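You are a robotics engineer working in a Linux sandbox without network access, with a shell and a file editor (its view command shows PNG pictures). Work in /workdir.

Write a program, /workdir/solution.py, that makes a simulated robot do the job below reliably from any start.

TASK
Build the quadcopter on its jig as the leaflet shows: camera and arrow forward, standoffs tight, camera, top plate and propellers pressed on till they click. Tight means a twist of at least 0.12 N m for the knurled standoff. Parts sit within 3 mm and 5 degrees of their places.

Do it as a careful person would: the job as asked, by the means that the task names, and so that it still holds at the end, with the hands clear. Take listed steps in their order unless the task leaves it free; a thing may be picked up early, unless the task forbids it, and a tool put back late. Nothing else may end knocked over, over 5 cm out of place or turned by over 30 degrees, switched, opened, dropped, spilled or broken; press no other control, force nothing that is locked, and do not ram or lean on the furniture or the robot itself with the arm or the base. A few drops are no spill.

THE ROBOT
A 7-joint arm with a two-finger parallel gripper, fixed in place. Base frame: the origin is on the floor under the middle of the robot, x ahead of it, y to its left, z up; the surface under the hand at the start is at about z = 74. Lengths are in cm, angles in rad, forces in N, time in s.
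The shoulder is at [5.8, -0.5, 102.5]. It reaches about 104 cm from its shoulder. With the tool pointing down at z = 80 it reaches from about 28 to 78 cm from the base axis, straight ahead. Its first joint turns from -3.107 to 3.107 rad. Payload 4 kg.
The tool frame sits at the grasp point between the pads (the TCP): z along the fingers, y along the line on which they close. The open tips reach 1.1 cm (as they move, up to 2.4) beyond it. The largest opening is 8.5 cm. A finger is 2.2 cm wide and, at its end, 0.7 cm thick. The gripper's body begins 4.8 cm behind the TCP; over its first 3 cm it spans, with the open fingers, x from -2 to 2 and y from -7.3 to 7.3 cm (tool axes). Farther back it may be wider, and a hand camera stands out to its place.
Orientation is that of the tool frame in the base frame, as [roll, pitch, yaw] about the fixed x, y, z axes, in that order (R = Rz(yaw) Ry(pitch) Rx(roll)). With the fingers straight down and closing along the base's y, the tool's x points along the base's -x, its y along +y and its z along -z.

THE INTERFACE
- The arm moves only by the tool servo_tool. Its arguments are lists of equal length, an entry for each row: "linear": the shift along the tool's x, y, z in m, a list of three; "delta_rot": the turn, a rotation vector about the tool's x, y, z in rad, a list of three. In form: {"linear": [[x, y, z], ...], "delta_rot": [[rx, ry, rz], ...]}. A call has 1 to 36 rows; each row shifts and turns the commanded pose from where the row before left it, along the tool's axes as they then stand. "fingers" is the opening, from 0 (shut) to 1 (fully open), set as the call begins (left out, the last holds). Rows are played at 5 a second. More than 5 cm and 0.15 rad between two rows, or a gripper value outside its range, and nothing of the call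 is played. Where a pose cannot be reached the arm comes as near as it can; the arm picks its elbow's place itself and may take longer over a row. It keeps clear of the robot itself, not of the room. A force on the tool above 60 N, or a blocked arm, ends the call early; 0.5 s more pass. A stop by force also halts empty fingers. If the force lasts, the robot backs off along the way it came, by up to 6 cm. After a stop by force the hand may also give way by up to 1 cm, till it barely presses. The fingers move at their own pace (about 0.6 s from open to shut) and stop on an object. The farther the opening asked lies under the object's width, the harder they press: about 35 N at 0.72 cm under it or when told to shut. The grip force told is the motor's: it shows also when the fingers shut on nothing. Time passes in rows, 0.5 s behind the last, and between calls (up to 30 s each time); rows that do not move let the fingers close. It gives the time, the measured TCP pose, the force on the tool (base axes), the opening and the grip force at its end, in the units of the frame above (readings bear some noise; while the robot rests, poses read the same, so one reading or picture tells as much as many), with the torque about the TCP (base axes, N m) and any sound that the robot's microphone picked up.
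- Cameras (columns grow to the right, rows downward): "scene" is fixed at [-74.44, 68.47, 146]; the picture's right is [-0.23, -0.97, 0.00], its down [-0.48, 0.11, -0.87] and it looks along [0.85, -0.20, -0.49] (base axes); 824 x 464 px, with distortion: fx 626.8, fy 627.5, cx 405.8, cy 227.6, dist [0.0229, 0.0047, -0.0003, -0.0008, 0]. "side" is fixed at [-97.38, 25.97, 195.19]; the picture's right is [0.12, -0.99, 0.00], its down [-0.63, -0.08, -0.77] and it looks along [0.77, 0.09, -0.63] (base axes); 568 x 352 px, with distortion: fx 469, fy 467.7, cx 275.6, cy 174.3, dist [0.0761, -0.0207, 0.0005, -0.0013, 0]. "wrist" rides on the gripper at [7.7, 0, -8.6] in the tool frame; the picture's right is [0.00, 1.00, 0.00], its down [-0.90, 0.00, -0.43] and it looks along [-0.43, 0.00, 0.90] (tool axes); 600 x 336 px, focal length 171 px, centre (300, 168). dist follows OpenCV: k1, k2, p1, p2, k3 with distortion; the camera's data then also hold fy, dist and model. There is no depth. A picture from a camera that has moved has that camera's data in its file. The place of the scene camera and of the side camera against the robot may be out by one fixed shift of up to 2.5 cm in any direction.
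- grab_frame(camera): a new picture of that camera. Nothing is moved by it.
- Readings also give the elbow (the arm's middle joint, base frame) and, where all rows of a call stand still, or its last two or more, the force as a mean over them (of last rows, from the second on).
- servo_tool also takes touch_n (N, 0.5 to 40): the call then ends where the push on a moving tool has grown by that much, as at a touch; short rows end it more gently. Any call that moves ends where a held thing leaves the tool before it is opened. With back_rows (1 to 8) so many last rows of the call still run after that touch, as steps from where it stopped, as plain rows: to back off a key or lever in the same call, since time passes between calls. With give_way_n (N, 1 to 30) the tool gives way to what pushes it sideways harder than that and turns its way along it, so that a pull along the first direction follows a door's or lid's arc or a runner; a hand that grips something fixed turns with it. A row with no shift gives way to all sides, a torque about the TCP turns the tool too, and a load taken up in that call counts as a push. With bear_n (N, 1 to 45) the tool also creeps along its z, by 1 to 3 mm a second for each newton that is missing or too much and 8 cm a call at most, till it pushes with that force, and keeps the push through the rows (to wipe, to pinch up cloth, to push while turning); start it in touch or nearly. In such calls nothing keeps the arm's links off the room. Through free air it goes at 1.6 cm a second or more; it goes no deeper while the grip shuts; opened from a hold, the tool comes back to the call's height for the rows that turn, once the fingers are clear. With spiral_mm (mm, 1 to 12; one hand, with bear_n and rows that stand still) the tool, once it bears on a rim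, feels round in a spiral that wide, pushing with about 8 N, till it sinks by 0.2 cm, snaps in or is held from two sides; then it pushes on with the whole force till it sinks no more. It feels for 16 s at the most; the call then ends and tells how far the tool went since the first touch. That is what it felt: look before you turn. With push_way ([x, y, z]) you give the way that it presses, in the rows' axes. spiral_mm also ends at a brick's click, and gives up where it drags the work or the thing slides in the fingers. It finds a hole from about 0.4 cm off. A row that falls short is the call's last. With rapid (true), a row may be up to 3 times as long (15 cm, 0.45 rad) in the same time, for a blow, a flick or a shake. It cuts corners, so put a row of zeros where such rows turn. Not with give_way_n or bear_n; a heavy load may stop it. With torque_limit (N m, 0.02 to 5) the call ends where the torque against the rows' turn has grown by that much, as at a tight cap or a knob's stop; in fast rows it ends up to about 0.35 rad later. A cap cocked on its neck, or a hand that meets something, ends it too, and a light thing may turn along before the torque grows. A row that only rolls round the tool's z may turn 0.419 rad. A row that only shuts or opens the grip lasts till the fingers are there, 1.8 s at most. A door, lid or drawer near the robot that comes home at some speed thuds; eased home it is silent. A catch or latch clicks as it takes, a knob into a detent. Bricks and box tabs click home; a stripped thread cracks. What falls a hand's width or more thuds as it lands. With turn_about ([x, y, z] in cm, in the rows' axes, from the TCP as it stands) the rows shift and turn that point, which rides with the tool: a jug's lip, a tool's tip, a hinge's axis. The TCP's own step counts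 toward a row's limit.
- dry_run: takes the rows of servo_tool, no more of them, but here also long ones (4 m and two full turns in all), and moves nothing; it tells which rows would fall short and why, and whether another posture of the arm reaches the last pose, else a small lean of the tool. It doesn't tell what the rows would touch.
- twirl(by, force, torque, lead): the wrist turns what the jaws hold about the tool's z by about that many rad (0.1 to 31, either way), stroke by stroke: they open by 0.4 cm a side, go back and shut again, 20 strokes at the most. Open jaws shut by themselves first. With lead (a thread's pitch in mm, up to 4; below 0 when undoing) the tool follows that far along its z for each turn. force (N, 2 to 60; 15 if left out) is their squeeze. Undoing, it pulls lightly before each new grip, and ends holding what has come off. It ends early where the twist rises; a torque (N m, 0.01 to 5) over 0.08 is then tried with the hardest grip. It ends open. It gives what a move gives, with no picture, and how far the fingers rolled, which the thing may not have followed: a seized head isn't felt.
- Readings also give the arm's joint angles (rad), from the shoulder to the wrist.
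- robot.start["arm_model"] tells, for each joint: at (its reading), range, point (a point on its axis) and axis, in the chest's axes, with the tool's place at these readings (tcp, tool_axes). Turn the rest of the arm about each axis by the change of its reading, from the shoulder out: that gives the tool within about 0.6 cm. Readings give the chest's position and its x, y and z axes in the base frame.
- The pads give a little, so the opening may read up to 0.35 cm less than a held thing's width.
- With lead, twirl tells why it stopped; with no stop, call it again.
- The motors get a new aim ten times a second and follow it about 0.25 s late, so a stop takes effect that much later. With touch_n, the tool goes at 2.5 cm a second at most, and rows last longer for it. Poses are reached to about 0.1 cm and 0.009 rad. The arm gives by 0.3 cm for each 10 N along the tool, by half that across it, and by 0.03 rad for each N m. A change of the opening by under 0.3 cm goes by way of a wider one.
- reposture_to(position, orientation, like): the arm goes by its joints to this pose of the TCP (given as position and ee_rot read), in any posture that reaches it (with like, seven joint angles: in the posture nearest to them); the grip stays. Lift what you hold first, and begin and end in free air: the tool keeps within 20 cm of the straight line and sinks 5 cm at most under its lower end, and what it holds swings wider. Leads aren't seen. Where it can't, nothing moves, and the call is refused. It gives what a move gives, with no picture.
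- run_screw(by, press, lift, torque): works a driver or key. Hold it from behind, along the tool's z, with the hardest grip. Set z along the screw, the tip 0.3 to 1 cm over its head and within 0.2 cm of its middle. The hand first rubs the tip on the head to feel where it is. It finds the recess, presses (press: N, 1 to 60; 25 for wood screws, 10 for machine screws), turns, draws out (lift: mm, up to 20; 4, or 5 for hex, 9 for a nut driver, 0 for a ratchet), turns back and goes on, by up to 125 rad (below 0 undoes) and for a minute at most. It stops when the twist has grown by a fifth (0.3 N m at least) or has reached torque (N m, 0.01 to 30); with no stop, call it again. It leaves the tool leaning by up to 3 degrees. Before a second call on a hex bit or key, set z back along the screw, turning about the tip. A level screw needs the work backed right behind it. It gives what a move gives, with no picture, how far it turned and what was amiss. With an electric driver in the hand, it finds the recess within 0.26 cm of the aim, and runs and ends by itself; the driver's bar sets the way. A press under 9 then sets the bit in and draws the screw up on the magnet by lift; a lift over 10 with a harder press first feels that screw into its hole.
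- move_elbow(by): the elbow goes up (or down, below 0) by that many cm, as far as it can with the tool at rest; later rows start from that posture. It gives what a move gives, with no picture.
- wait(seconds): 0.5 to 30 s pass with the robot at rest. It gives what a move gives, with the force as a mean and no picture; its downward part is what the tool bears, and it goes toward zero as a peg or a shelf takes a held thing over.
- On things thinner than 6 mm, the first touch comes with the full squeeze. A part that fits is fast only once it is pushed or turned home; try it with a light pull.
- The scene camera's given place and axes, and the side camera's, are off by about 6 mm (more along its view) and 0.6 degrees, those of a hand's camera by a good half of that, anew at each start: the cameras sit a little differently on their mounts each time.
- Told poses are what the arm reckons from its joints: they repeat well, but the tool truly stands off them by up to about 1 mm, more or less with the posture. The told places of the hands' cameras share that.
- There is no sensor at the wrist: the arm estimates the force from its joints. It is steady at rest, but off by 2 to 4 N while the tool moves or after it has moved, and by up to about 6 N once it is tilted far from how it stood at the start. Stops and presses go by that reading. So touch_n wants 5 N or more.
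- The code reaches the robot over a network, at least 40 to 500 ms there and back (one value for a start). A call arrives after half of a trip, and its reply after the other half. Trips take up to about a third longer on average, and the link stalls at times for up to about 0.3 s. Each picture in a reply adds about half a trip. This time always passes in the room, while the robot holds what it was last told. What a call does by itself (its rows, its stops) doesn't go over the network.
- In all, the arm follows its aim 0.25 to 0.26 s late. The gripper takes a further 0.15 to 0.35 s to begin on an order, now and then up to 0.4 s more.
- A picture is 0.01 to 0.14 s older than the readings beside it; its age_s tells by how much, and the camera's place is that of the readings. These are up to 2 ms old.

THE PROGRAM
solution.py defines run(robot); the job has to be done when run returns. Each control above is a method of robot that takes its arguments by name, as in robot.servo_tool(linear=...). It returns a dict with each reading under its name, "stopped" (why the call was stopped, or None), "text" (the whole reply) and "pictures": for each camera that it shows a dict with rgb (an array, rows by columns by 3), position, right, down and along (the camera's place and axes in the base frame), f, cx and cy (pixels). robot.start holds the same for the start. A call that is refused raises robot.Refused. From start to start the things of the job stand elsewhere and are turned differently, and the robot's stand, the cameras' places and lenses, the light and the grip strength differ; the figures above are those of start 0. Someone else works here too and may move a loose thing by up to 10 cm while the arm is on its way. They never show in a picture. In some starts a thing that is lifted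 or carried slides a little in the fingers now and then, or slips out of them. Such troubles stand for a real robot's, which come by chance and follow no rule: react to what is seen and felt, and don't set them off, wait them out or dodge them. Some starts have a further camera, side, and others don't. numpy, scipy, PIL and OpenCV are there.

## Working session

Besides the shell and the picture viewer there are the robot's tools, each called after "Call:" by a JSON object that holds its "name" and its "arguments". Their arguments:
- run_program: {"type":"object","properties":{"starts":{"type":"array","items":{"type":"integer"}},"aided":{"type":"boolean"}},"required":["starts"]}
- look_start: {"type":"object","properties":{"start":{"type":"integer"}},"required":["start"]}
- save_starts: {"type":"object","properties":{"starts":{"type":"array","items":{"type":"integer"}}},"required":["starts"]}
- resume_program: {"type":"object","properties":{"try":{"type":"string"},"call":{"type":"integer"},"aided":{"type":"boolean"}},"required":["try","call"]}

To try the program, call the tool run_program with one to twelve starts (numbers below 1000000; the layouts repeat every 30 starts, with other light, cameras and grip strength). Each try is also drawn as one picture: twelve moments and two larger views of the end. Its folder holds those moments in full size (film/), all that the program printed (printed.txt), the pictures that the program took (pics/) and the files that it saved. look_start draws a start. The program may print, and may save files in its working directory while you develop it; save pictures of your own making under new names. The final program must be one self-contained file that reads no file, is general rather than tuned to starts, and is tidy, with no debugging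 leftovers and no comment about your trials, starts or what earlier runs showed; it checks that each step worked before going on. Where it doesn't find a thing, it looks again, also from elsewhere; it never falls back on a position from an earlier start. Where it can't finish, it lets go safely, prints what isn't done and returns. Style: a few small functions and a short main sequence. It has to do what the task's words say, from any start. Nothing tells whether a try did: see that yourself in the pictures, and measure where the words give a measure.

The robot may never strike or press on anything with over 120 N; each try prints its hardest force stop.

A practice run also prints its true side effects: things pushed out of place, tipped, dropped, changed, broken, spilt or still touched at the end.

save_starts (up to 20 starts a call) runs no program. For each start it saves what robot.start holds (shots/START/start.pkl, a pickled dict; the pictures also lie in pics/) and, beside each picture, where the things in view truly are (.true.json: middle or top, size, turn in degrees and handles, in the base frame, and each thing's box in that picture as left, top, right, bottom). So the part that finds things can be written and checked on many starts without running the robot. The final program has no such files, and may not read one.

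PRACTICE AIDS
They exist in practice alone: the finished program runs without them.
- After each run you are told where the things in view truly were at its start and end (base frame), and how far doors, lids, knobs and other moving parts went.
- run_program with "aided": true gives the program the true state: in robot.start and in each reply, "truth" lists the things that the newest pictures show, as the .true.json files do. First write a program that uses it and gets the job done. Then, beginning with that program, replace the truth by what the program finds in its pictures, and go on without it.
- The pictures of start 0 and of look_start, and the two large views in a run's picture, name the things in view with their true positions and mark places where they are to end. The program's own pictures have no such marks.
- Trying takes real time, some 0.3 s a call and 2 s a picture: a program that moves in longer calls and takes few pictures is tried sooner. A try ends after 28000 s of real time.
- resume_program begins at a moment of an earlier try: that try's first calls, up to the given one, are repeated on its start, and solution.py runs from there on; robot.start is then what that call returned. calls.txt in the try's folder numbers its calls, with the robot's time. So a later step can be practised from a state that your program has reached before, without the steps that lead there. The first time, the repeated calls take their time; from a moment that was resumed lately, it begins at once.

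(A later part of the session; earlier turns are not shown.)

```bash
cd /workdir/dev; cat s0_dev.py s1_shapes.py s2_parts.py
```

```text
import pickle as _pk, time as _tm  #dev
_N = [0, '']  #dev
_LOG = ['log.txt']  #dev
def note(*a): print(f'[{_N[0]}]', *a, file=open(_LOG[0], 'a'))  #dev
def fm(g): return '[' + ' '.join('%.1f' % x for x in np.r_[g[:3] * 10, np.degrees(g[3:])]) + ']'  #dev
def fp(T): return '(%.1f %.1f %.2f y%.0f t%.0f)' % (*T[:3, 3], np.degrees(np.arctan2(T[1, 0], T[0, 0])), np.degrees(tilt_of(T)))  #dev
def extra(h): return ' / '.join(l for l in h.text.split('\n') if not l.startswith(('time_s', 'position', 'ee_rot', 'contact_f', 'ft_t', 'gripper_w', 'grip_f', 'joint', 'elbow', 'chest', 'mean f'))).split('; the commanded')[0].replace('the force on the tool changed by as much as was asked', 'TOUCH')[:250]  #dev
def keep(reply, h):  #dev
    _TRUTH[:] = reply.get('truth') or []; _N[0] += 1; p = dict(reply['pictures']['wrist']); p['rgb'] = cv2.imencode('.png', np.uint8(p['rgb']))[1]  #dev
    _pk.dump((p, h.tool, h.width, dict(vars(h.mount)), reply.get('truth'), state()), open(f'v{_N[0]:03d}.pkl', 'wb'))  #dev
_W = []  #dev
def state():  #dev
    if not _W: return None  #dev
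    w = _W[0]; b = w.bench; f = lambda L: [(t.kind.name, t.T, t.trust) for t in L]  #dev
    return dict(jig=b.jig, leaflet=b.leaflet, loose=f(b.loose), built=f(b.built), load=f([w.load] if w.load else []), width=w.grip_width, time=w.hand.time)  #dev
def heard(h):  #dev
    for l in h.text.split('\n'):  #dev
        if l.startswith('heard'): note('  ~', l[:60], 't %.1f' % h.time)  #dev
VERBOSE = 0  #dev
_TRUTH = []  #dev
_NAMES = {'antenna top plate': 'top plate', 'blue motor arm': 'blue arm', 'red motor arm': 'red arm', 'blue speed controller board': 'speed controller', 'green flight controller board': 'flight controller', 'knurled standoff': 'standoff', 'orange nose camera': 'camera', 'studded bottom plate': 'bottom plate'}  #dev
def off_truth(t):  #dev
    c = [u for u in _TRUTH if _NAMES.get(u['name'], u['name']) == t.kind.name]  #dev
    if not c: return ''  #dev
    w = place(t.T, t.shape.corners); m = (w.min(0) + w.max(0)) / 2 if 0 else t.middle  #dev
    u = min(c, key=lambda u: norm(np.array(u['centre']) - m)); d = (np.array(u['centre']) - m) * 10  #dev
    return '' if norm(d) > 50 else 'T(%.0f %.0f %.0f t%s)' % (*d, u.get('tilt', 0))  #dev
def report(b):  #dev
    note('leaflet', fp(inv(b.jig) @ b.leaflet), 'missing', [(k.name, n) for k, n in (b.wanted() - Counter(t.kind for t in b.loose)).items()], 'weak', [(t.kind.name, round(t.trust, 2)) for t in b.loose if t.trust < .3])  #dev
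    _pk.dump((b.jig, b.leaflet, [(t.kind.name, t.T, t.trust) for t in b.loose]), open(f'bench{_N[0]:03d}.pkl', 'wb'))  #dev
def finish(w):  #dev
    w.look(); print('built', len(w.bench.built), 't %.0f cpu %.0f' % (w.hand.time, _tm.process_time()))  #dev
from collections import Counter, namedtuple
from contextlib import suppress
from functools import cached_property, lru_cache
from itertools import product

import numpy as np
import cv2
from scipy.spatial import ConvexHull
from scipy.spatial.transform import Rotation

# Lengths are in cm, angles in rad, poses are 4 x 4 matrices.

X, Y, Z = np.eye(3)
QUARTERS = np.pi / 2 * np.arange(4)
DIAGONALS = QUARTERS + np.pi / 4


# ---------------------------------------------------------------- poses

def pose(at=(0, 0, 0), turn=(0, 0, 0)):
    T = np.eye(4)
    T[:3, :3], T[:3, 3] = Rotation.from_rotvec(np.array(turn, float)).as_matrix(), at
    return T


def yawed(angle):
    return pose(turn=angle * Z)


def inv(T):
    return np.linalg.inv(T)


def place(T, points):
    return np.asarray(points) @ T[:3, :3].T + T[:3, 3]


def shifted(T, by):
    T = T.copy()
    T[..., :3, 3] += by
    return T


def turn_of(T):
    return Rotation.from_matrix(T[:3, :3]).as_rotvec()


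def unit(v):
    return v / np.maximum(np.linalg.norm(v, axis=-1, keepdims=True), 1e-9)


def norm(v):
    return np.linalg.norm(v, axis=-1)


def wrap(angle):
    return (angle + np.pi) % (2 * np.pi) - np.pi


def polar(radius, angle, z=0.0):
    return np.array([radius * np.cos(angle), radius * np.sin(angle), z])


def ramp(value, low, high):
    return np.clip((value - low) / (high - low), 0, 1)


def tilt_of(T):
    return np.arccos(np.clip(T[2, 2], -1, 1))


def swing(a, b):
    """The shortest turn that takes direction a to direction b."""
    axis = np.cross(a, b)
    return unit(axis) * np.arctan2(norm(axis), a @ b)


# ---------------------------------------------------------------- shapes

PAINTS = RED, BLUE, GREEN, ORANGE, DARK, GOLD, BEIGE, WHITE, STEEL, GREY, PAPER = range(11)
VIVID, BRIGHT = PAINTS[:BEIGE], [RED, BLUE, GREEN, ORANGE, GOLD]


def box(x, y, z, paint):
    return np.array([[a, b, c] for a in x for b in y for c in z], float), paint


def disc(radius, z, paint, at=(0, 0), top=None, sides=24):
    angles = np.arange(sides) * 2 * np.pi / sides
    return np.array([polar(r, a, h) + [*at, 0] for r, h in zip((radius, top or radius), z) for a in angles]), paint


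def lobe(reach, radius, z, paint):
    tip = [polar(radius, a) + reach * X for a in np.linspace(-np.pi / 2, np.pi / 2, 13)]
    return np.array([p + h * Z for p in tip + [radius * Y, -radius * Y] for h in z]), paint


def moved(T, *pieces):
    return [(place(T, corners), paint) for corners, paint in pieces]


def around(angles, *pieces):
    return [piece for angle in angles for piece in moved(yawed(angle), *pieces)]


def thinned(points, cell):
    return points[np.unique((points / cell).round(), axis=0, return_index=True)[1]]


class Shape:
    """A body of convex painted pieces, with points along its edges and over its skin."""

    def __init__(self, pieces, pitch=0.2):
        self.pieces, self.pitch, self.solids, edges, skin = pieces, pitch, [], [], []
        for number, (corners, paint) in enumerate(pieces):
            hull = ConvexHull(corners)
            planes = hull.equations[np.unique(hull.equations.round(4), axis=0, return_index=True)[1]]
            middle = (corners.min(0) + corners.max(0)) / 2
            self.solids.append((planes, middle, norm(corners - middle).max(), paint))
            edges += [np.c_[e, np.full((len(e), 2), (paint, number))] for e in self.hull_edges(hull, pitch)]
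            skin += [np.c_[s, np.full((len(s), 2), (paint, number))] for s in self.hull_skin(hull, pitch)]
        self.middles = np.array([solid[1] for solid in self.solids])
        self.radii = np.array([solid[2] for solid in self.solids])
        edges, skin = np.vstack(edges), np.vstack(skin)
        edges = edges[~self.buried(edges[:, :3] + 0.02 * unit(edges[:, 6:9] + edges[:, 9:12]))]
        skin = skin[~self.buried(skin[:, :3] + 0.02 * skin[:, 3:6])]
        self.edge, self.along, self.left, self.right = np.split(edges[:, :12], 4, axis=1)
        self.edge_paint, self.edge_piece = edges[:, 12:].astype(int).T
        self.skin, self.facing, self.skin_paint = skin[:, :3], skin[:, 3:6], skin[:, 6].astype(int)
        self.corners = np.vstack([corners for corners, _ in pieces])
        self.middle = (self.corners.min(0) + self.corners.max(0)) / 2
        self.radius = norm(self.corners - self.middle).max()
        self.cloud = thinned(np.vstack([self.edge, self.skin]), 0.3)

    @staticmethod
    def hull_edges(hull, pitch):
        for i, (corners, neighbours) in enumerate(zip(hull.simplices, hull.neighbors)):
            for k, j in enumerate(neighbours):
                left, right = hull.equations[[i, j], :3]
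                if i < j and left @ right < 0.99999:
                    a, b = hull.points[np.delete(corners, k)]
                    n = max(1, round(norm(b - a) / pitch))
                    points = a + np.outer(np.arange(n) + 0.5, b - a) / n
                    yield np.c_[points, np.tile(np.r_[unit(b - a), left, right], (n, 1))]

    @staticmethod
    def hull_skin(hull, pitch):
        chance = np.random.default_rng(0)
        for (a, b, c), plane in zip(hull.points[hull.simplices], hull.equations):
            n = int(norm(np.cross(b - a, c - a)) / 2 / pitch ** 2 + chance.random())
            yield np.c_[chance.dirichlet((1, 1, 1), n) @ [a, b, c], np.tile(plane[:3], (n, 1))]

    def depth(self, points):
        """How far the points are outside the body, at the least (below 0: inside)."""
        least = np.full(len(points), np.inf)
        for planes, middle, radius, _ in self.solids:
            least = np.minimum(least, (points @ planes[:, :3].T + planes[:, 3]).max(1))
        return least

    def buried(self, points):
        return self.depth(points) < 0

    def cast(self, eye, rays):
        """Distance to, and paint of, the first piece on each unit ray (inf and GREY where there is none)."""
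        first, paints = np.full(len(rays), np.inf), np.full(len(rays), GREY)
        to = self.middles - eye
        near = (to ** 2).sum(1)[:, None] - (to @ rays.T) ** 2 < self.radii[:, None] ** 2
        for k in np.flatnonzero(near.any(1)):
            planes, _, _, paint = self.solids[k]
            which = np.flatnonzero(near[k])
            slope = rays[which] @ planes[:, :3].T + 1e-12
            cut = -(planes[:, :3] @ eye + planes[:, 3]) / slope
            enter = np.where(slope < 0, cut, 0).max(1)
            hit = (enter < np.where(slope > 0, cut, np.inf).min(1)) & (enter < first[which])
            first[which[hit]], paints[which[hit]] = enter[hit], paint
        return first, paints


# ---------------------------------------------------------------- the kit
# A part's frame lies in the middle of its underside, x forward. An arm's lies in the middle of the airframe.

def arrow(tail, neck, point, shaft, head, z, paint):
    tip = np.array([[x, y, h] for x, y in ((neck, head), (neck, -head), (point, 0)) for h in z])
    return [box((tail, neck), (-shaft, shaft), z, paint), (tip, paint)]


def plate(radius, lobes, thick):
    return [disc(radius, (0, thick), DARK, sides=36), *around(DIAGONALS, lobe(4.5, lobes, (0, thick), DARK))]


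def pins(angles, reach, radius, z):
    return around(angles, disc(radius, z, STEEL, (reach, 0), sides=6))


def jig_pieces():
    return [disc(3.39, (.6, 2.5), BEIGE, sides=48), *around(DIAGONALS, disc(1.09, (.6, 2.78), BEIGE, (14, 0))),
            *arrow(6.3, 7.8, 9.27, .37, 1.05, (.6, .63), DARK)]


def rack_pieces():
    """The racks that are screwed to the bench round the jig."""
    tray = [box((-13, 12), (-32.4, -20.6), (0, .4), BEIGE),
            *(box((-12, 11), (y - .5, y + .5), (.4, 1.5), BEIGE) for y in (-31.7, -21.7))]
    strip = [box((-8, 10.9), (-40.7, -38.4), (0, .4), BEIGE),
             *(disc(.2, (.4, 1.5), BEIGE, (x, -39.5), sides=6) for x in (-5.75, -.95, 3.85, 8.65))]
    pucks = [box((-8.45, -4.55), (19.7, 38.7), (0, .4), BEIGE), *(disc(1.9, (.4, 1.8), BEIGE, (-6.5, y)) for y in (23, 35.4))]
    blocks = [box((7.6, 9.5), (15.7, 28.7), (0, .4), BEIGE),
              *(box((7.5, 9.6), (y - 1.05, y + 1.05), (.4, 1.2), BEIGE) for y in (18.55, 25.95))]
    rail = [box((17.75, 20.05), (-26.1, 26.1), (0, .4), BEIGE),
            *(disc(r, (.4, h), BEIGE, (18.9, y), sides=8) for y in (-24, -8, 8, 24) for r, h in ((.55, 1.1), (.2, 1.8)))]
    return [box((-11.5, 11.5), (-11.5, 11.5), (0, .6), GREY), *tray, *strip, *pucks, *blocks, *rail]


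def sheet_pieces(height):
    return moved(pose(turn=-np.pi / 6 * Y), box((-.1, 0), (-21, 21), (0, height), PAPER))


def leaflet_pieces():
    """The lower part of the leaflet, which leans back, and the bare bench round its foot."""
    sides = [box((-4, 0), y, (-.1, 0), GREY) for y in ((21, 25), (-25, -21))]
    return [*sheet_pieces(8), box((0, 4), (-25, 25), (-.1, 0), GREY), *sides]


def leaflet_room():
    return [(np.array([[x, y, z] for x, z in ((.8, 0), (-14.8, 28), (-18, 28), (-18, 0)) for y in (-22, 22)]), PAPER)]


def bottom_pieces():
    return plate(2.9, 1.3, .27) + pins(DIAGONALS, 4.5, .2, (.27, 4.9))


def top_pieces():
    return [*plate(2.61, 1.11, .2), disc(2, (.2, 1.48), WHITE, sides=36)]


def standoff_pieces():
    return [disc(.59, (0, 1.82), GOLD), disc(.8, (1.82, 3.18), GOLD)]


def clamp_pieces():
    cradle = around([0, np.pi], box((-1, 1), (1, 1.3), (.2, 1.1), GOLD), box((1, 1.3), (-1, 1), (.2, .6), GOLD))
    return [*plate(2.92, 1.31, .2), box((0, 6.97), (-1.42, 1.42), (0, .2), DARK), *moved(pose(5.6 * X), *cradle),
            *pins(DIAGONALS, 2.157, .14, (.2, 2.2))]


def arm_pieces(paint):
    motor = [disc(1.6, (0, .4), DARK), disc(1.25, (.4, .9), DARK), disc(1.41, (.9, 2.05), paint),
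             disc(1.41, (2.05, 2.4), paint, top=1.05), disc(.25, (2.4, 3.2), STEEL, sides=6)]
    return [box((1.37, 13), (-.9, .9), (0, .5), DARK), box((6.5, 12.5), (-.91, .91), (.02, .73), paint),
            *moved(pose(14 * X), *motor)]


def camera_pieces():
    body = [box((-.96, .96), (-.89, .89), (0, 2.04), ORANGE)]
    return body + moved(pose(1.28 * Z, np.pi / 2 * Y), disc(.61, (.96, 2.08), DARK))


def board_pieces(paint, sleeves, rails):
    return [box((-1.85, 1.85), (-1.85, 1.85), (.15, .34), paint),
            *around(QUARTERS, disc(.355, (0, .75), sleeves, (1.52, 1.52), sides=12)),
            *around([0, np.pi], box((-1.05, 1.05), (1.35, 1.85), (.15, .77), rails))]


def controller_pieces():
    capacitor = moved(pose((-2.27, 0, .41), np.pi / 2 * X), disc(.4, (-.78, .78), GOLD, sides=12))
    return [*board_pieces(BLUE, BLUE, BLUE), *capacitor]


def flight_pieces():
    return [*board_pieces(GREEN, GOLD, WHITE), box((-1.1, 1.1), (-.78, .78), (.34, .77), GREEN),
            *arrow(-1.02, 0, 1.02, .28, .74, (.77, .8), WHITE)]


def propeller_pieces(paint):
    hand = 1 if paint == RED else -1
    ribs = [np.array([[x, side * half, .48 + side * hand * rise + skin] for side in (-1, 1) for skin in (-.04, .04)])
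            for x, half, rise in ((.85, .39, .16), (2.7, .79, .25), (4.5, .66, .15), (5.7, .46, .08), (6.35, .13, .02))]
    blade = [(np.vstack(pair), paint) for pair in zip(ribs, ribs[1:])]
    return [disc(.9, (0, 1.27), paint), disc(.9, (1.27, 1.75), paint, top=.49), *around([0, np.pi], *blade)]


def reach_of_tips(width):
    """How far the fingertips stand beyond the TCP at this opening."""
    return np.sqrt(5.75 ** 2 - (width / 2 - 0.56) ** 2) - 3.38


@lru_cache(200)
def hand_shape(width, cameras=True):
    y, z = width / 2, reach_of_tips(width)

    def slab(half, *section):
        return np.array([[x, *corner] for x in (-half, half) for corner in section]), DARK

    finger = [slab(1.1, (y, z), (y + .7, z), (y + .7, z - 3.8), (y, z - 3.8)),
              slab(.75, (y + .7, z - .7), (y + 1.3, z - 1.3), (y + 1.6, z - 3.8), (y + .7, z - 3.8)),
              slab(1.4, (y + .1, z - 3.8), (y + 1.6, z - 3.8), (y + 3.2, z - 5.4), (6.6, -9.5), (.5, -9.5), (.5, -8))]
    body = [box((-3.1, 3.1), (-2, 2), (-9, -6.9), DARK), disc(4.4, (-31, -9), DARK, sides=12)]
    housings = [box((3, 10), (-1.8, 1.8), (-13, -7.6), DARK), box((3, 8), (-4.8, 4.8), (-18, -14), DARK)]
    return Shape(around([0, np.pi], *finger) + body + housings * cameras, 2.0)


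class Kind:
    """A kind of part.
    entry: its height over the seat when it first meets the airframe; stop: where it may come to rest unforced.
    clicks: it is pressed on. spins: it sits on one round post. turns: the turns about z that leave it as it is.
    rests: the ways it can lie. steady: the tilt from which it rights itself."""

    def __init__(self, name, pieces, paint, handles, entry, stop=0.3, clicks=False, spins=False, turns=(0,), rests=(),
                 steady=0, pitch=0.2):
        self.name, self.shape, self.paint, self.handles = name, Shape(pieces, pitch), paint, handles
        self.entry, self.stop, self.clicks, self.spins, self.steady = entry, stop, clicks, spins, steady
        self.turns = np.array([yawed(turn) for turn in turns])
        self.rests = np.array([np.eye(4), *(pose(turn=turn) for turn in rests)])
        self.area = self.shape.facing[:, 2].clip(0).sum() * pitch ** 2
        self.squarish = len(turns) == 1 and norm(self.shape.middle[:2]) < 2

    def rest_of(self, T):
        """The way of lying that is nearest to a pose."""
        return self.rests[(self.rests[:, 2, :3] @ T[2, :3]).argmax()]


# A handle is a pair of lines for the pads. Its frame lies midway between their lower ends, y across, z along them.
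Handle = namedtuple("Handle", "frame width height cost")


def handle(at, across, width, height, cost=0, up=Z):
    frame = pose(at)
    frame[:3, :3] = np.c_[np.cross(across, up), across, up]
    return [Handle(frame, width, height, cost)]


def round_handle(at, *measures):
    return [h for angle in np.arange(12) * np.pi / 12 for h in handle(at, polar(1, angle), *measures)]


def pin_handles(reach, z, *measures):
    return [h for angle in QUARTERS for h in handle(polar(reach, angle, z), polar(1, angle + np.pi / 2), *measures)]


def flat_handles(x, z, thick, half):
    """Across the thickness of a part that lies on its side."""
    return [h for side in (-1, 1) for h in handle((x, -side * half, z), Z, thick, 2 * half, .5, side * Y)]


def board_handles(back):
    corners = [h for side in (-1, 1) for h in handle(.1 * Z, unit(X + side * Y), 5, .65, 1)]
    return handle(.1 * Z, Y, 3.7, .67) + handle(((1.85 - back) / 2, 0, .05), X, 1.85 + back, .5, .8) + corners


def arm(colour, paint):
    sleeve = [h for x, cost in ((7.8, 0), (9.2, .05), (10.6, .1)) for h in handle((x, 0, .05), Y, 1.82, .68, cost)]
    root = handle((3, 0, .05), Y, 1.8, .45, .8) + handle((5, 0, .05), Y, 1.8, .45, .8)
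    handles = sleeve + root + round_handle((14, 0, .85), 2.82, 1.2, .5) + flat_handles(9.5, .37, .73, .6)
    return Kind(f"{colour} arm", arm_pieces(paint), paint, handles, 4.6, rests=SIDEWAYS, steady=.55)


def propeller(colour, paint):
    handles = round_handle((0, 0, .1), 1.8, 1.17) + handle((0, 0, .8), X, 1.8, .47, .5) + flat_handles(0, .87, 1.75, .5)
    return Kind(f"{colour} propeller", propeller_pieces(paint), paint, handles, .95, clicks=True, spins=True,
                turns=QUARTERS[::2], rests=SIDEWAYS, steady=.55, pitch=.15)


SIDEWAYS, ENDWAYS, OVER = [np.pi / 2 * X, -np.pi / 2 * X], [np.pi / 2 * Y, -np.pi / 2 * Y], [np.pi * X]
BOTTOM = Kind("bottom plate", bottom_pieces(), DARK, pin_handles(3.18, 2, 6.76, 2.9), .6, turns=QUARTERS)
CLAMP = Kind("clamp plate", clamp_pieces(), DARK,
             pin_handles(1.4, .7, 3.33, 1.5) + handle((5.6, 0, .3), Y, 2.6, .8, .6)
             + handle(.7 * Z, unit(X + Y), 4.6, 1.5, .4) + handle(.7 * Z, unit(X - Y), 4.6, 1.5, .4), 4.1)
STANDOFF = Kind("standoff", standoff_pieces(), GOLD,
                round_handle(1.9 * Z, 1.6, 1.28) + round_handle(3 * Z, 1.6, 1.15, 1, -Z) + flat_handles(0, 1.59, 3.18, .55),
                3.9, .7, spins=True, turns=np.arange(12) * np.pi / 6, rests=SIDEWAYS + OVER, pitch=.12)
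CAMERA = Kind("camera", camera_pieces(), ORANGE,
              handle(.7 * Z, Y, 1.78, 1.34) + handle(1.4 * Z, Y, 1.78, 1.4, 0, -Z) + handle((.56, 0, .7), X, 3.04, 1.2, .8),
              .9, clicks=True, rests=SIDEWAYS + ENDWAYS + OVER, steady=.5, pitch=.12)
CONTROLLER = Kind("speed controller", controller_pieces(), BLUE, board_handles(2.67), 2.4, pitch=.15)
FLIGHT = Kind("flight controller", flight_pieces(), GREEN, board_handles(1.85), 1.6, pitch=.15)
TOP = Kind("top plate", top_pieces(), DARK, round_handle(.35 * Z, 4, 1.13), .75, clicks=True, turns=QUARTERS)
ARMS = arm("blue", BLUE), arm("red", RED)
PROPELLERS = propeller("blue", BLUE), propeller("red", RED)

# The leaflet's steps: each part and its seat on the jig.
STEPS = [(BOTTOM, pose(2.5 * Z)),
         *((ARMS[k % 2], pose(2.78 * Z, angle * Z)) for k, angle in enumerate(DIAGONALS)),
         (CLAMP, pose(3.28 * Z)),
         *((STANDOFF, pose(polar(4.5, angle, 3.48))) for angle in DIAGONALS),
         (CAMERA, pose((5.6, 0, 3.6))), (CONTROLLER, pose(3.55 * Z)), (FLIGHT, pose(4.35 * Z)), (TOP, pose(6.72 * Z)),
         *((PROPELLERS[k % 2], pose(polar(14, angle, 5.25), angle * Z)) for k, angle in enumerate(DIAGONALS))]
```

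```bash
cd /workdir/dev; cat s3_sight.py s4_hand.py s5_find.py
```

```text
# ---------------------------------------------------------------- pictures

# Hue, hue tolerance, saturation range and brightness range of each paint; the bench has brightness 1.
LOOKS = np.array([[2, 9, .55, 1, .25, 9], [218, 12, .5, 1, .25, 9], [135, 25, .25, 1, .15, 9], [22, 6, .6, 1, .5, 9],
                  [0, 180, 0, .45, 0, .5], [46, 9, .45, 1, .3, 9], [48, 22, .11, .33, .45, 9], [0, 180, 0, .2, 1.15, 9],
                  [0, 180, 0, .2, .5, 9], [0, 180, 0, .1, .65, 9], [35, 30, .06, .25, .7, 9]], np.float32)
BINS = 72, 30, 30


def to_hsv(colours):
    return cv2.cvtColor(np.float32(colours).reshape(1, -1, 3), cv2.COLOR_RGB2HSV).reshape(colours.shape)


def likeness(hsv, paint):
    """How much the colours look like the paint, from 0 to 1."""
    hue, sat, bright = np.moveaxis(hsv, -1, 0)
    middle, spread, sat_low, sat_high, low, high = np.moveaxis(LOOKS[paint], -1, 0)
    return (ramp(abs((hue - middle + 180) % 360 - 180), spread + 9, spread)
            * ramp(sat, 0.55 * sat_low - 0.01, sat_low) * ramp(sat, sat_high + 0.15, sat_high)
            * ramp(bright, 0.6 * low - 0.01, low) * ramp(bright, 1.45 * high, high))


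def colour_codes(colours):
    """Number each colour by its bin. Code 0 is kept for pixels that tell nothing."""
    hue, sat, bright = np.moveaxis(to_hsv(colours), -1, 0)
    bins = [np.int32(share * n) for share, n in zip((hue / 360, sat, np.sqrt(bright / 2)), BINS)]
    return np.uint16(1 + np.ravel_multi_index(bins, BINS, mode="clip"))


def colour_tables():
    """For each paint and colour code: the likeness, and how much it speaks for or against the paint being there."""
    hue, sat, root = (np.indices(BINS).reshape(3, -1) + 0.5) / np.array(BINS)[:, None]
    like = np.array([likeness(np.c_[360 * hue, sat, 2 * root ** 2], paint) for paint in PAINTS])
    plain = 1 - like[VIVID].max(0)
    gain = like - (1 - like) * (0.25 + 0.75 * plain)
    gain[WHITE] = plain * (1.1 + 0.4 * like[WHITE]) - 0.5
    gain[PAPER] = 1 - 2 * plain * (1 - like[PAPER])
    gain[GREY] = 1 - 2 * like[PAPER]
    return (np.float32(np.pad(table, ((0, 0), (1, 0)))) for table in (like, gain))


LIKE, GAIN = colour_tables()


def told_pose(picture):
    axes = np.c_[picture["right"], picture["down"], picture["along"]]
    return pose(picture["position"], Rotation.from_matrix(axes).as_rotvec())


class Mount:
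    """How the hand camera sits. Its told pose is `on_tool` once it is shifted by `shift`; `error` is what remains."""

    def __init__(self, on_tool):
        self.on_tool, self.shift, self.error = on_tool, np.zeros(3), np.eye(4)

    def tie(self, views):
        """Make the camera's told poses agree with the tool's."""
        A = np.vstack([np.c_[view.reading[:3, :3], -np.eye(3)[:, :2]] for view in views])
        b = np.concatenate([(view.told - view.reading)[:3, 3] for view in views])
        at, self.shift[:2] = np.split(np.linalg.lstsq(A, b, rcond=None)[0], [3])
        turns = Rotation.from_matrix([(inv(view.reading) @ view.told)[:3, :3] for view in views])
        self.on_tool = pose(at, turns.mean().as_rotvec())


class View:
    """A picture of the hand camera."""

    def __init__(self, picture, reading, width, mount, bench=None):
        self.rgb, self.told, self.reading, self.mount = np.uint8(picture["rgb"]), told_pose(picture), reading, mount
        self.tool = shifted(self.told, mount.shift) @ inv(mount.on_tool)
        self.hand = hand_shape(round(width, 1), False), self.tool
        self.focal, self.centre = picture["f"], np.array([picture["cx"], picture["cy"]]) - 0.5
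        self.size = np.array(self.rgb.shape[1::-1])
        self.open = self.cover([self.hand], margin=3) == 0
        colours = self.rgb[self.open if bench is None else self.open & (self.cover([bench]) > 0)][::7]
        colours = np.float32(colours if len(colours) > 300 else self.rgb[self.open][::7])
        level = colours.mean(1)
        plain = (level >= np.percentile(level, 30)) & (np.ptp(colours, axis=1) < 0.25 * level)
        self.white = np.median(colours[plain] if plain.any() else colours, axis=0) + 1
        self.codes = colour_codes(self.rgb / self.white) * self.open

    @property
    def camera(self):
        return shifted(self.told, self.mount.shift) @ self.mount.error

    @property
    def eye(self):
        return self.camera[:3, 3]

    def pixels(self, points):
        local = place(inv(self.camera), points)
        return self.centre + self.focal * local[..., :2] / np.maximum(local[..., 2:], 0.3)

    def shows(self, pixels, margin=1):
        return ((pixels >= margin) & (pixels <= self.size - 1 - margin)).all(-1)

    def colours(self, pixels):
        grid = np.float32(pixels).reshape(len(pixels), -1, 2)
        rgb = cv2.remap(self.rgb, grid, None, cv2.INTER_LINEAR, borderMode=cv2.BORDER_REPLICATE)
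        return rgb.reshape(pixels.shape[:-1] + (3,)) / self.white

    def lookup(self, image, points):
        """The image's values where the points appear, 0 outside the picture."""
        pixels = self.pixels(points)
        column, row = np.moveaxis(np.clip(pixels + 0.5, 0, self.size - 1).astype(int), -1, 0)
        return image[row, column] * self.shows(pixels)

    def cover(self, things, margin=0, paints=PAINTS):
        """The pixels that the things' pieces of these paints take up."""
        mask = np.zeros(self.size[::-1], np.uint8)
        for shape, T in things:
            for corners in (corners for corners, paint in shape.pieces if paint in paints):
                rim = np.int32(np.clip(self.pixels(place(T, corners)), -3e4, 3e4).round())
                cv2.fillConvexPoly(mask, cv2.convexHull(rim), 1)
        return cv2.dilate(mask, np.ones((2 * margin + 1,) * 2))

    def disregard(self, things):
        """Leave out what the things explain. Bright colours on their dark pieces belong to something else."""
        bright = LIKE[BRIGHT].max(0)[self.codes] > 0.5
        self.codes[(self.cover(things, 1, [*BRIGHT, PAPER]) > 0) | (self.cover(things, 1) > bright)] = 0

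    def confine(self, things):
        self.codes[self.cover(things) == 0] = 0

    def cast(self, things, points):
        """Distance to and paint of what is seen first toward each point."""
        rays = unit(points - self.eye)
        first, paints = np.full(len(rays), np.inf), np.full(len(rays), GREY)
        for shape, T in things:
            distance, paint = shape.cast(place(inv(T), self.eye), rays @ T[:3, :3])
            paints = np.where(distance < first, paint, paints)
            first = np.minimum(first, distance)
        return first, paints


# ---------------------------------------------------------------- fitting shapes to edges

def outline(shape, T, view, others):
    """The shape's edge points that the view can see, with their outward normals and the paints on both sides."""
    eye = place(inv(T), view.eye)
    sight = unit(shape.edge - eye)
    left, right = (sight * shape.left).sum(1), (sight * shape.right).sum(1)
    crease = (np.maximum(left, right) < -0.25) & ((shape.left * shape.right).sum(1) < 0.5)
    index = np.flatnonzero(((left * right < 0) | crease) & (shape.edge_paint != STEEL))
    points = place(T, shape.edge[index])
    keep = view.shows(view.pixels(points), 3) & (norm(np.cross(shape.along[index], sight[index])) > 0.3)
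    index, points = index[keep], points[keep]
    out = unit(np.cross(shape.along[index], sight[index]))
    out *= np.sign((out * (shape.left + shape.right)[index]).sum(1))[:, None]
    out = out @ T[:3, :3].T
    distance = norm(points - view.eye)
    pixel = (distance / view.focal)[:, None] * out
    probes = np.vstack([points - 0.1 * pixel, points - 1.3 * pixel, points + 1.3 * pixel])
    own, paints = (a.reshape(3, -1) for a in view.cast([(shape, T)], probes))
    wide = np.vstack([points - 2 * pixel, points + 2 * pixel])
    foreign, beyond = (a.reshape(2, -1) for a in view.cast([view.hand, *others], wide))
    inner, outer = shape.edge_paint[index], np.where(own[2] < foreign[1], paints[2], beyond[1])
    keep = (own[0] > distance - 0.15) & (foreign.min(0) > distance - 0.1) & (paints[1] == inner) & (outer != STEEL)
    keep &= (outer != inner) | (crease[index] & np.isin(inner, (BEIGE, WHITE, ORANGE)))
    return index[keep], out[keep], inner[keep], outer[keep]


def find_edges(view, points, out, inner, outer, reach):
    """Search the picture across each edge. Gives pixels, image normals, offsets along them and weights."""
    pixels = view.pixels(points)
    along = unit(view.pixels(points + 0.01 * np.cross(out, unit(points - view.eye))) - pixels)
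    normal = along[:, ::-1] * [1, -1]
    normal *= np.sign(((view.pixels(points + 0.01 * out) - pixels) * normal).sum(1))[:, None]
    steps = np.arange(-reach - 2, reach + 2.1, 0.5)
    line = pixels[:, None] + steps[:, None] * normal[:, None]
    colours = view.colours(line[:, :, None] + np.outer([-0.7, 0, 0.7], [1, 1]) * along[:, None, None]).mean(2)
    like = likeness(to_hsv(colours), inner[:, None])
    slope = norm(colours[:, 2:] - colours[:, :-2])
    before, here, after = slope[:, 2:-4], slope[:, 3:-3], slope[:, 4:-2]
    inside, outside = like[:, 1:-7], like[:, 7:-1]
    step = np.where((inner == outer)[:, None], 0.5 * inside * outside, inside * (1 - 0.85 * outside))
    quality = (here >= before) * (here > after) * here / (here + 0.15) * (0.05 + step)
    best = (quality * np.exp(-0.5 * (steps[4:-4] / reach) ** 2)).argmax(1)
    at = np.arange(len(points)), best
    bend = np.minimum(before[at] - 2 * here[at] + after[at], -1e-6)
    offset = steps[4:-4][best] + np.clip(0.25 * (before[at] - after[at]) / bend, -0.25, 0.25)
    return pixels, normal, offset, quality[at]


class Edges:
    """The edges of one shape, as found in one view."""

    def __init__(self, shape, T, view, others, reach):
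        self.view = view
        self.index, out, inner, outer = outline(shape, T, view, others)
        self.points = shape.edge[self.index]
        self.found = self.normal = np.zeros((0, 2))
        self.quality = np.zeros(0)
        if len(out):
            pixels, self.normal, offset, self.quality = find_edges(view, place(T, self.points), out, inner, outer, reach)
            self.found = pixels + offset[:, None] * self.normal

    def misfit(self, T):
        return ((self.view.pixels(place(T, self.points)) - self.found) * self.normal).sum(1)

    def slopes(self, T, pivot):
        """How the misfit changes with the shape's pose (about the pivot) and with the camera's mount."""
        camera, points = self.view.camera, place(T, self.points)
        local = place(inv(camera), points)
        push = np.c_[self.normal, -(self.normal * local[:, :2]).sum(1) / local[:, 2]] * self.view.focal / local[:, 2:]
        world = push @ camera[:3, :3].T
        return np.c_[world, np.cross(points - pivot, world)], -np.c_[push, np.cross(local, push)]

    def weights(self, misfit, scale):
        return self.quality / (1 + (misfit / scale) ** 2) ** 2


def nudged(T, step, pivot):
    return pose(pivot + step[:3], step[3:]) @ pose(-pivot) @ T


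def gap(T, origin, pivot):
    """The step that takes origin to T, about a pivot given in the shape's own frame."""
    return np.r_[place(T, pivot) - place(origin, pivot), turn_of(T @ inv(origin))]


def fit(shape, T, views, others=(), reaches=(6, 3, 2), slack=(2, 2, 1, .4, .4, .4), prior=None, axes=np.eye(3)):
    """Fit the pose to the views. slack tells how far it may stray from the prior, along and about the axes."""
    prior = T if prior is None else prior
    spring = np.kron(np.eye(2), axes.T) / np.array(slack)[:, None]
    spring = spring.T @ spring
    for reach in reaches:
        found = [Edges(shape, T, view, others, reach) for view in views]
        for scale in (reach, 0.5 * reach, 0.4 * reach):
            pivot = place(T, shape.middle)
            H, g = spring.copy(), spring @ gap(T, prior, shape.middle)
            for edges in found:
                misfit, J = edges.misfit(T), edges.slopes(T, pivot)[0]
                weighted = J.T * edges.weights(misfit, scale)
                H, g = H + weighted @ J, g + weighted @ misfit
            T = nudged(T, -np.linalg.solve(H, g), pivot)
    return T, support(found, T)


def support(found, T):
    """The share of the expected edges that the pictures bear out."""
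    hits = [ramp(e.quality, 0.05, 0.3) * ramp(abs(e.misfit(T)), 1.3, 0.5) for e in found]
    return sum(h.sum() for h in hits) / (sum(map(len, hits)) + 5)


# ---------------------------------------------------------------- the arm

SHOULDER = np.array([6, 0, 102.5])
UPPER_ARM, FOREARM, WRIST = 42.1, 31.4, 30.95
NEAREST, FARTHEST = 25.5, 72.5
DOWN = pose(turn=np.pi * X)


def bearing(T):
    """The direction in which the arm stretches out for this pose of the tool."""
    wrist = place(T, -WRIST * Z) - SHOULDER
    return np.arctan2(wrist[1], wrist[0])


def lean_and_heading(T):
    lean = swing(Z, -T[:3, 2])
    ahead = pose(turn=-lean) @ T[:, 0]
    return lean, np.arctan2(ahead[1], ahead[0])


def tool_pose(at, heading, lean=(0, 0, 0)):
    return pose(at, lean) @ yawed(heading) @ DOWN


def between(A, B, step=4.5, turn=0.14):
    """Poses from A to B. The hand turns the way that keeps the last joint off its stop."""
    (lean_a, heading_a), (lean_b, heading_b) = lean_and_heading(A), lean_and_heading(B)
    heading_a, heading_b = (bearing(T) + wrap(h - bearing(T)) for T, h in ((A, heading_a), (B, heading_b)))
    if abs(wrap(heading_b - heading_a)) < 0.1 and norm((B - A)[:3, 3]) < 10:
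        heading_b = heading_a + wrap(heading_b - heading_a)
    angle = abs(heading_b - heading_a) + norm(lean_b - lean_a)
    count = int(max(norm((B - A)[:3, 3]) / step, angle / turn)) + 1
    return [tool_pose((A + t * (B - A))[:3, 3], heading_a + t * (heading_b - heading_a), lean_a + t * (lean_b - lean_a))
            for t in np.arange(1, count + 1) / count]


class Hand:
    """The robot. `tool` is the measured pose of the TCP, `aim` the commanded one."""

    def __init__(self, robot):
        self.robot, self.clicks = robot, 0
        self.read(robot.start)
        self.aim, self.mount = self.tool, Mount(inv(self.tool) @ told_pose(robot.start["pictures"]["wrist"]))

    def read(self, reply):
        self.tool = pose(reply["position"], Rotation.from_euler("xyz", reply["ee_rot"]).as_rotvec())
        self.width, self.force = reply["gripper_width"], np.array(reply["contact_force"])
        self.joints, self.text, self.stopped = np.array(reply["joint angles"]), reply["text"], reply["stopped"]
        self.clicks += any(sound in self.text for sound in ("snap", "click"))
        self.time = reply['time_s']; _TRUTH[:] = reply.get('truth') or _TRUTH; heard(self)  #dev

    def rows(self, poses):
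        steps = [inv(A) @ B for A, B in zip([self.aim, *poses], poses)]
        return dict(linear=[(S[:3, 3] / 100).tolist() for S in steps], delta_rot=[turn_of(S).tolist() for S in steps])

    def play(self, poses, **options):
        """Move through the poses. Tells whether all of them were played."""
        for first in range(0, len(poses), 36):
            chunk = poses[first:first + 36]
            self.read(self.robot.servo_tool(**self.rows(chunk), **options))
            if self.stopped or "out of reach" in self.text:
                self.aim = self.tool
                return False
            self.aim = chunk[-1]
        return True

    def go(self, *goals, step=4.5, **options):
        poses = [T for A, B in zip([self.aim, *goals], goals) for T in between(A, B, step, 0.145)]
        done = self.play(poses, **options)
        if "touch_n" not in options and norm((self.tool - self.aim)[:3, 3]) > 0.2:
            self.aim = self.tool
        return done

    def open(self, width, rows=1):
        self.play([self.aim] * rows, fingers=float(np.clip(width / 8.5, 0, 1)))

    def look(self, bench=None):
        """Take a picture. It is taken in free air, where the tool is at its aim."""
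        reply = self.robot.grab_frame(camera="wrist")
        keep(reply, self)  #dev
        view = View(reply["pictures"]["wrist"], self.tool, self.width, self.mount, bench)
        self.aim = self.tool = view.tool
        return view

    def unfold(self, goal):
        """Go to the goal with the elbow up and the arm in one plane."""
        like = [bearing(goal), 0.4, 0, 1.4, 0, 1.3, wrap(lean_and_heading(goal)[1] - bearing(goal))]
        angles = Rotation.from_matrix(goal[:3, :3]).as_euler("xyz")
        try:
            self.read(self.robot.reposture_to(position=goal[:3, 3].tolist(), orientation=angles.tolist(), like=like))
            self.aim = self.tool
        except self.robot.Refused:
            note('refused')  #dev
            self.go(goal)


# ---------------------------------------------------------------- finding the jig

BENCH_HEIGHT = 74.0
JIG = Shape(jig_pieces(), 0.25)
BENCH = Shape([box((-20, 16), (-52, 52), (-1, 0), GREY)], 20)
LENS, LINE_OF_SIGHT = np.array([7.7, 0, -8.6]), np.array([-0.43, 0, 0.9])


def over(radius, azimuth, z, roll):
    """The tool pointing down, placed about the shoulder."""
    return tool_pose(SHOULDER * [1, 1, 0] + polar(radius, azimuth, z), azimuth + roll)


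def facing(point, heading, lean, z):
    """The tool at height z, with the point in the middle of its picture."""
    T = tool_pose((0, 0, 0), heading) @ pose(turn=lean * Y)
    lens, sight = place(T, LENS), place(T, LINE_OF_SIGHT)
    return shifted(T, point + sight * (z + lens[2] - point[2]) / sight[2] - lens)


def spots(image, radius):
    """How much a round spot stands out from its surroundings."""
    span = np.arange(-int(radius) - 5, int(radius) + 6)
    away = np.hypot(*np.meshgrid(span, span))
    inner, ring = away < radius - 0.5, (away > radius + 1) & (away < radius + 5)
    return cv2.filter2D(image, -1, inner / inner.sum() - ring / ring.sum())


def peaks(image, apart, count):
    rows, columns = np.nonzero(image >= cv2.dilate(image, np.ones((apart, apart))))
    order = np.argsort(-image[rows, columns])[:count]
    return list(zip(rows[order], columns[order]))


def find_jig(view, cell=0.3):
    """The hub and its four posts are yellower than what is round them."""
    span = np.arange(-50, 50, cell)
    grid = np.dstack([*np.meshgrid(view.eye[0] + span, view.eye[1] + span), np.full((len(span),) * 2, BENCH_HEIGHT + 2.6)])
    colours = view.colours(view.pixels(grid))
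    yellow = (colours[..., :2].min(-1) - colours[..., 2]) / (colours.max(-1) + 0.2) * view.lookup(view.open, grid)
    yellow = np.float32(np.clip(yellow, -0.03, 0.13))
    hubs = spots(yellow, 3.4 / cell)
    posts = np.pad(cv2.dilate(spots(yellow, 1.1 / cell), np.ones((3, 3))), 50)
    angles = np.arange(0, np.pi / 2, 0.015)[:, None] + DIAGONALS
    down, right = (np.int32((14 / cell * f(angles)).round()) + 50 for f in (np.sin, np.cos))
    guesses = []
    for row, column in peaks(hubs, 9, 20):
        scores = posts[row + down, column + right].clip(0).sum(1) + 2 * hubs[row, column]
        guesses.append((scores.max(), pose(grid[row, column] - 2.6 * Z, (angles[scores.argmax(), 0] - np.pi / 4) * Z)))
    fits = [fit(JIG, T, [view], slack=(1, 1, 1, .02, .02, .1))[0] for _, T in sorted(guesses, key=lambda g: -g[0])[:3]]
    jig, share = max((front(T, [view]) for T in fits), key=lambda found: found[1])
    note('jig', round(share, 2), fp(jig))  #dev
    return jig if share > 0.3 else None


def front(jig, views):
    """Turn the jig's pose so that the arrow fits. Where the arrow is hidden, the front is toward the robot."""
    turned = [jig @ yawed(quarter) for quarter in QUARTERS]
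    shares = [support([Edges(JIG, T, view, (), 2) for view in views], T) for T in turned]
    best = np.argmax([share + 0.06 * T[:3, 0] @ unit(SHOULDER - T[:3, 3]) for share, T in zip(shares, turned)])
    return turned[best], shares[best]


def calibrate(jig, views):
    """Fit the jig's pose and the camera's mount together."""
    mount = views[0].mount
    mount.tie(views)
    for reach in (12, 9, 7, 5, 4, 3, 2, 2):
        H, g = np.diag([1, 1, 1, 1e6, 1e6, 1, 1, 1, 1, 1e3, 1e3, 1e3]), np.zeros(12)
        g[3:5] = 1e6 * swing(Z, jig[:3, 2])[:2]
        found = [Edges(JIG, jig, view, (), reach) for view in views]
        for edges in found:
            misfit, J = edges.misfit(jig), np.hstack(edges.slopes(jig, jig[:3, 3]))
            weighted = J.T * edges.weights(misfit, 0.6 * reach)
            H, g = H + weighted @ J, g + weighted @ misfit
        step = -np.linalg.solve(H, g)
        jig, mount.error = nudged(jig, step[:6], jig[:3, 3]), mount.error @ pose(step[6:9], step[9:])
    note('calibrated', fp(jig), fm(gap(mount.error, np.eye(4), np.zeros(3))), (mount.shift * 10).round(1), np.round([support([e], jig) for e in found], 2))  #dev
    return front(jig, views)


def locate_jig(hand):
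    hand.unfold(over(42, 0.35, 104, 0))
    for radius, azimuth in ((42, .35), (46, .8), (44, -.2), (52, .35), (46, 1.3), (46, -.8)):
        hand.go(over(radius, azimuth, 104, 0), fingers=1)
        views = [hand.look()]
        jig = find_jig(views[0])
        if jig is None:
            continue
        ahead = bearing(jig @ DOWN)
        for roll, lean, z in ((0, -.3, 17), (-1.3, .35, 18), (-2.4, -.45, 13), (0, 0, 13), (1.3, .35, 18), (2.4, -.45, 13)):
            hand.go(facing(place(jig, 2.5 * Z), ahead + roll, lean, jig[2, 3] + z))
            views.append(hand.look((BENCH, jig)))
        jig, share = calibrate(jig, views)
        if share > 0.35:
            return jig, views
        hand.mount.error = np.eye(4)
        hand.go(shifted(hand.aim, 15 * Z))
    return None, []
```

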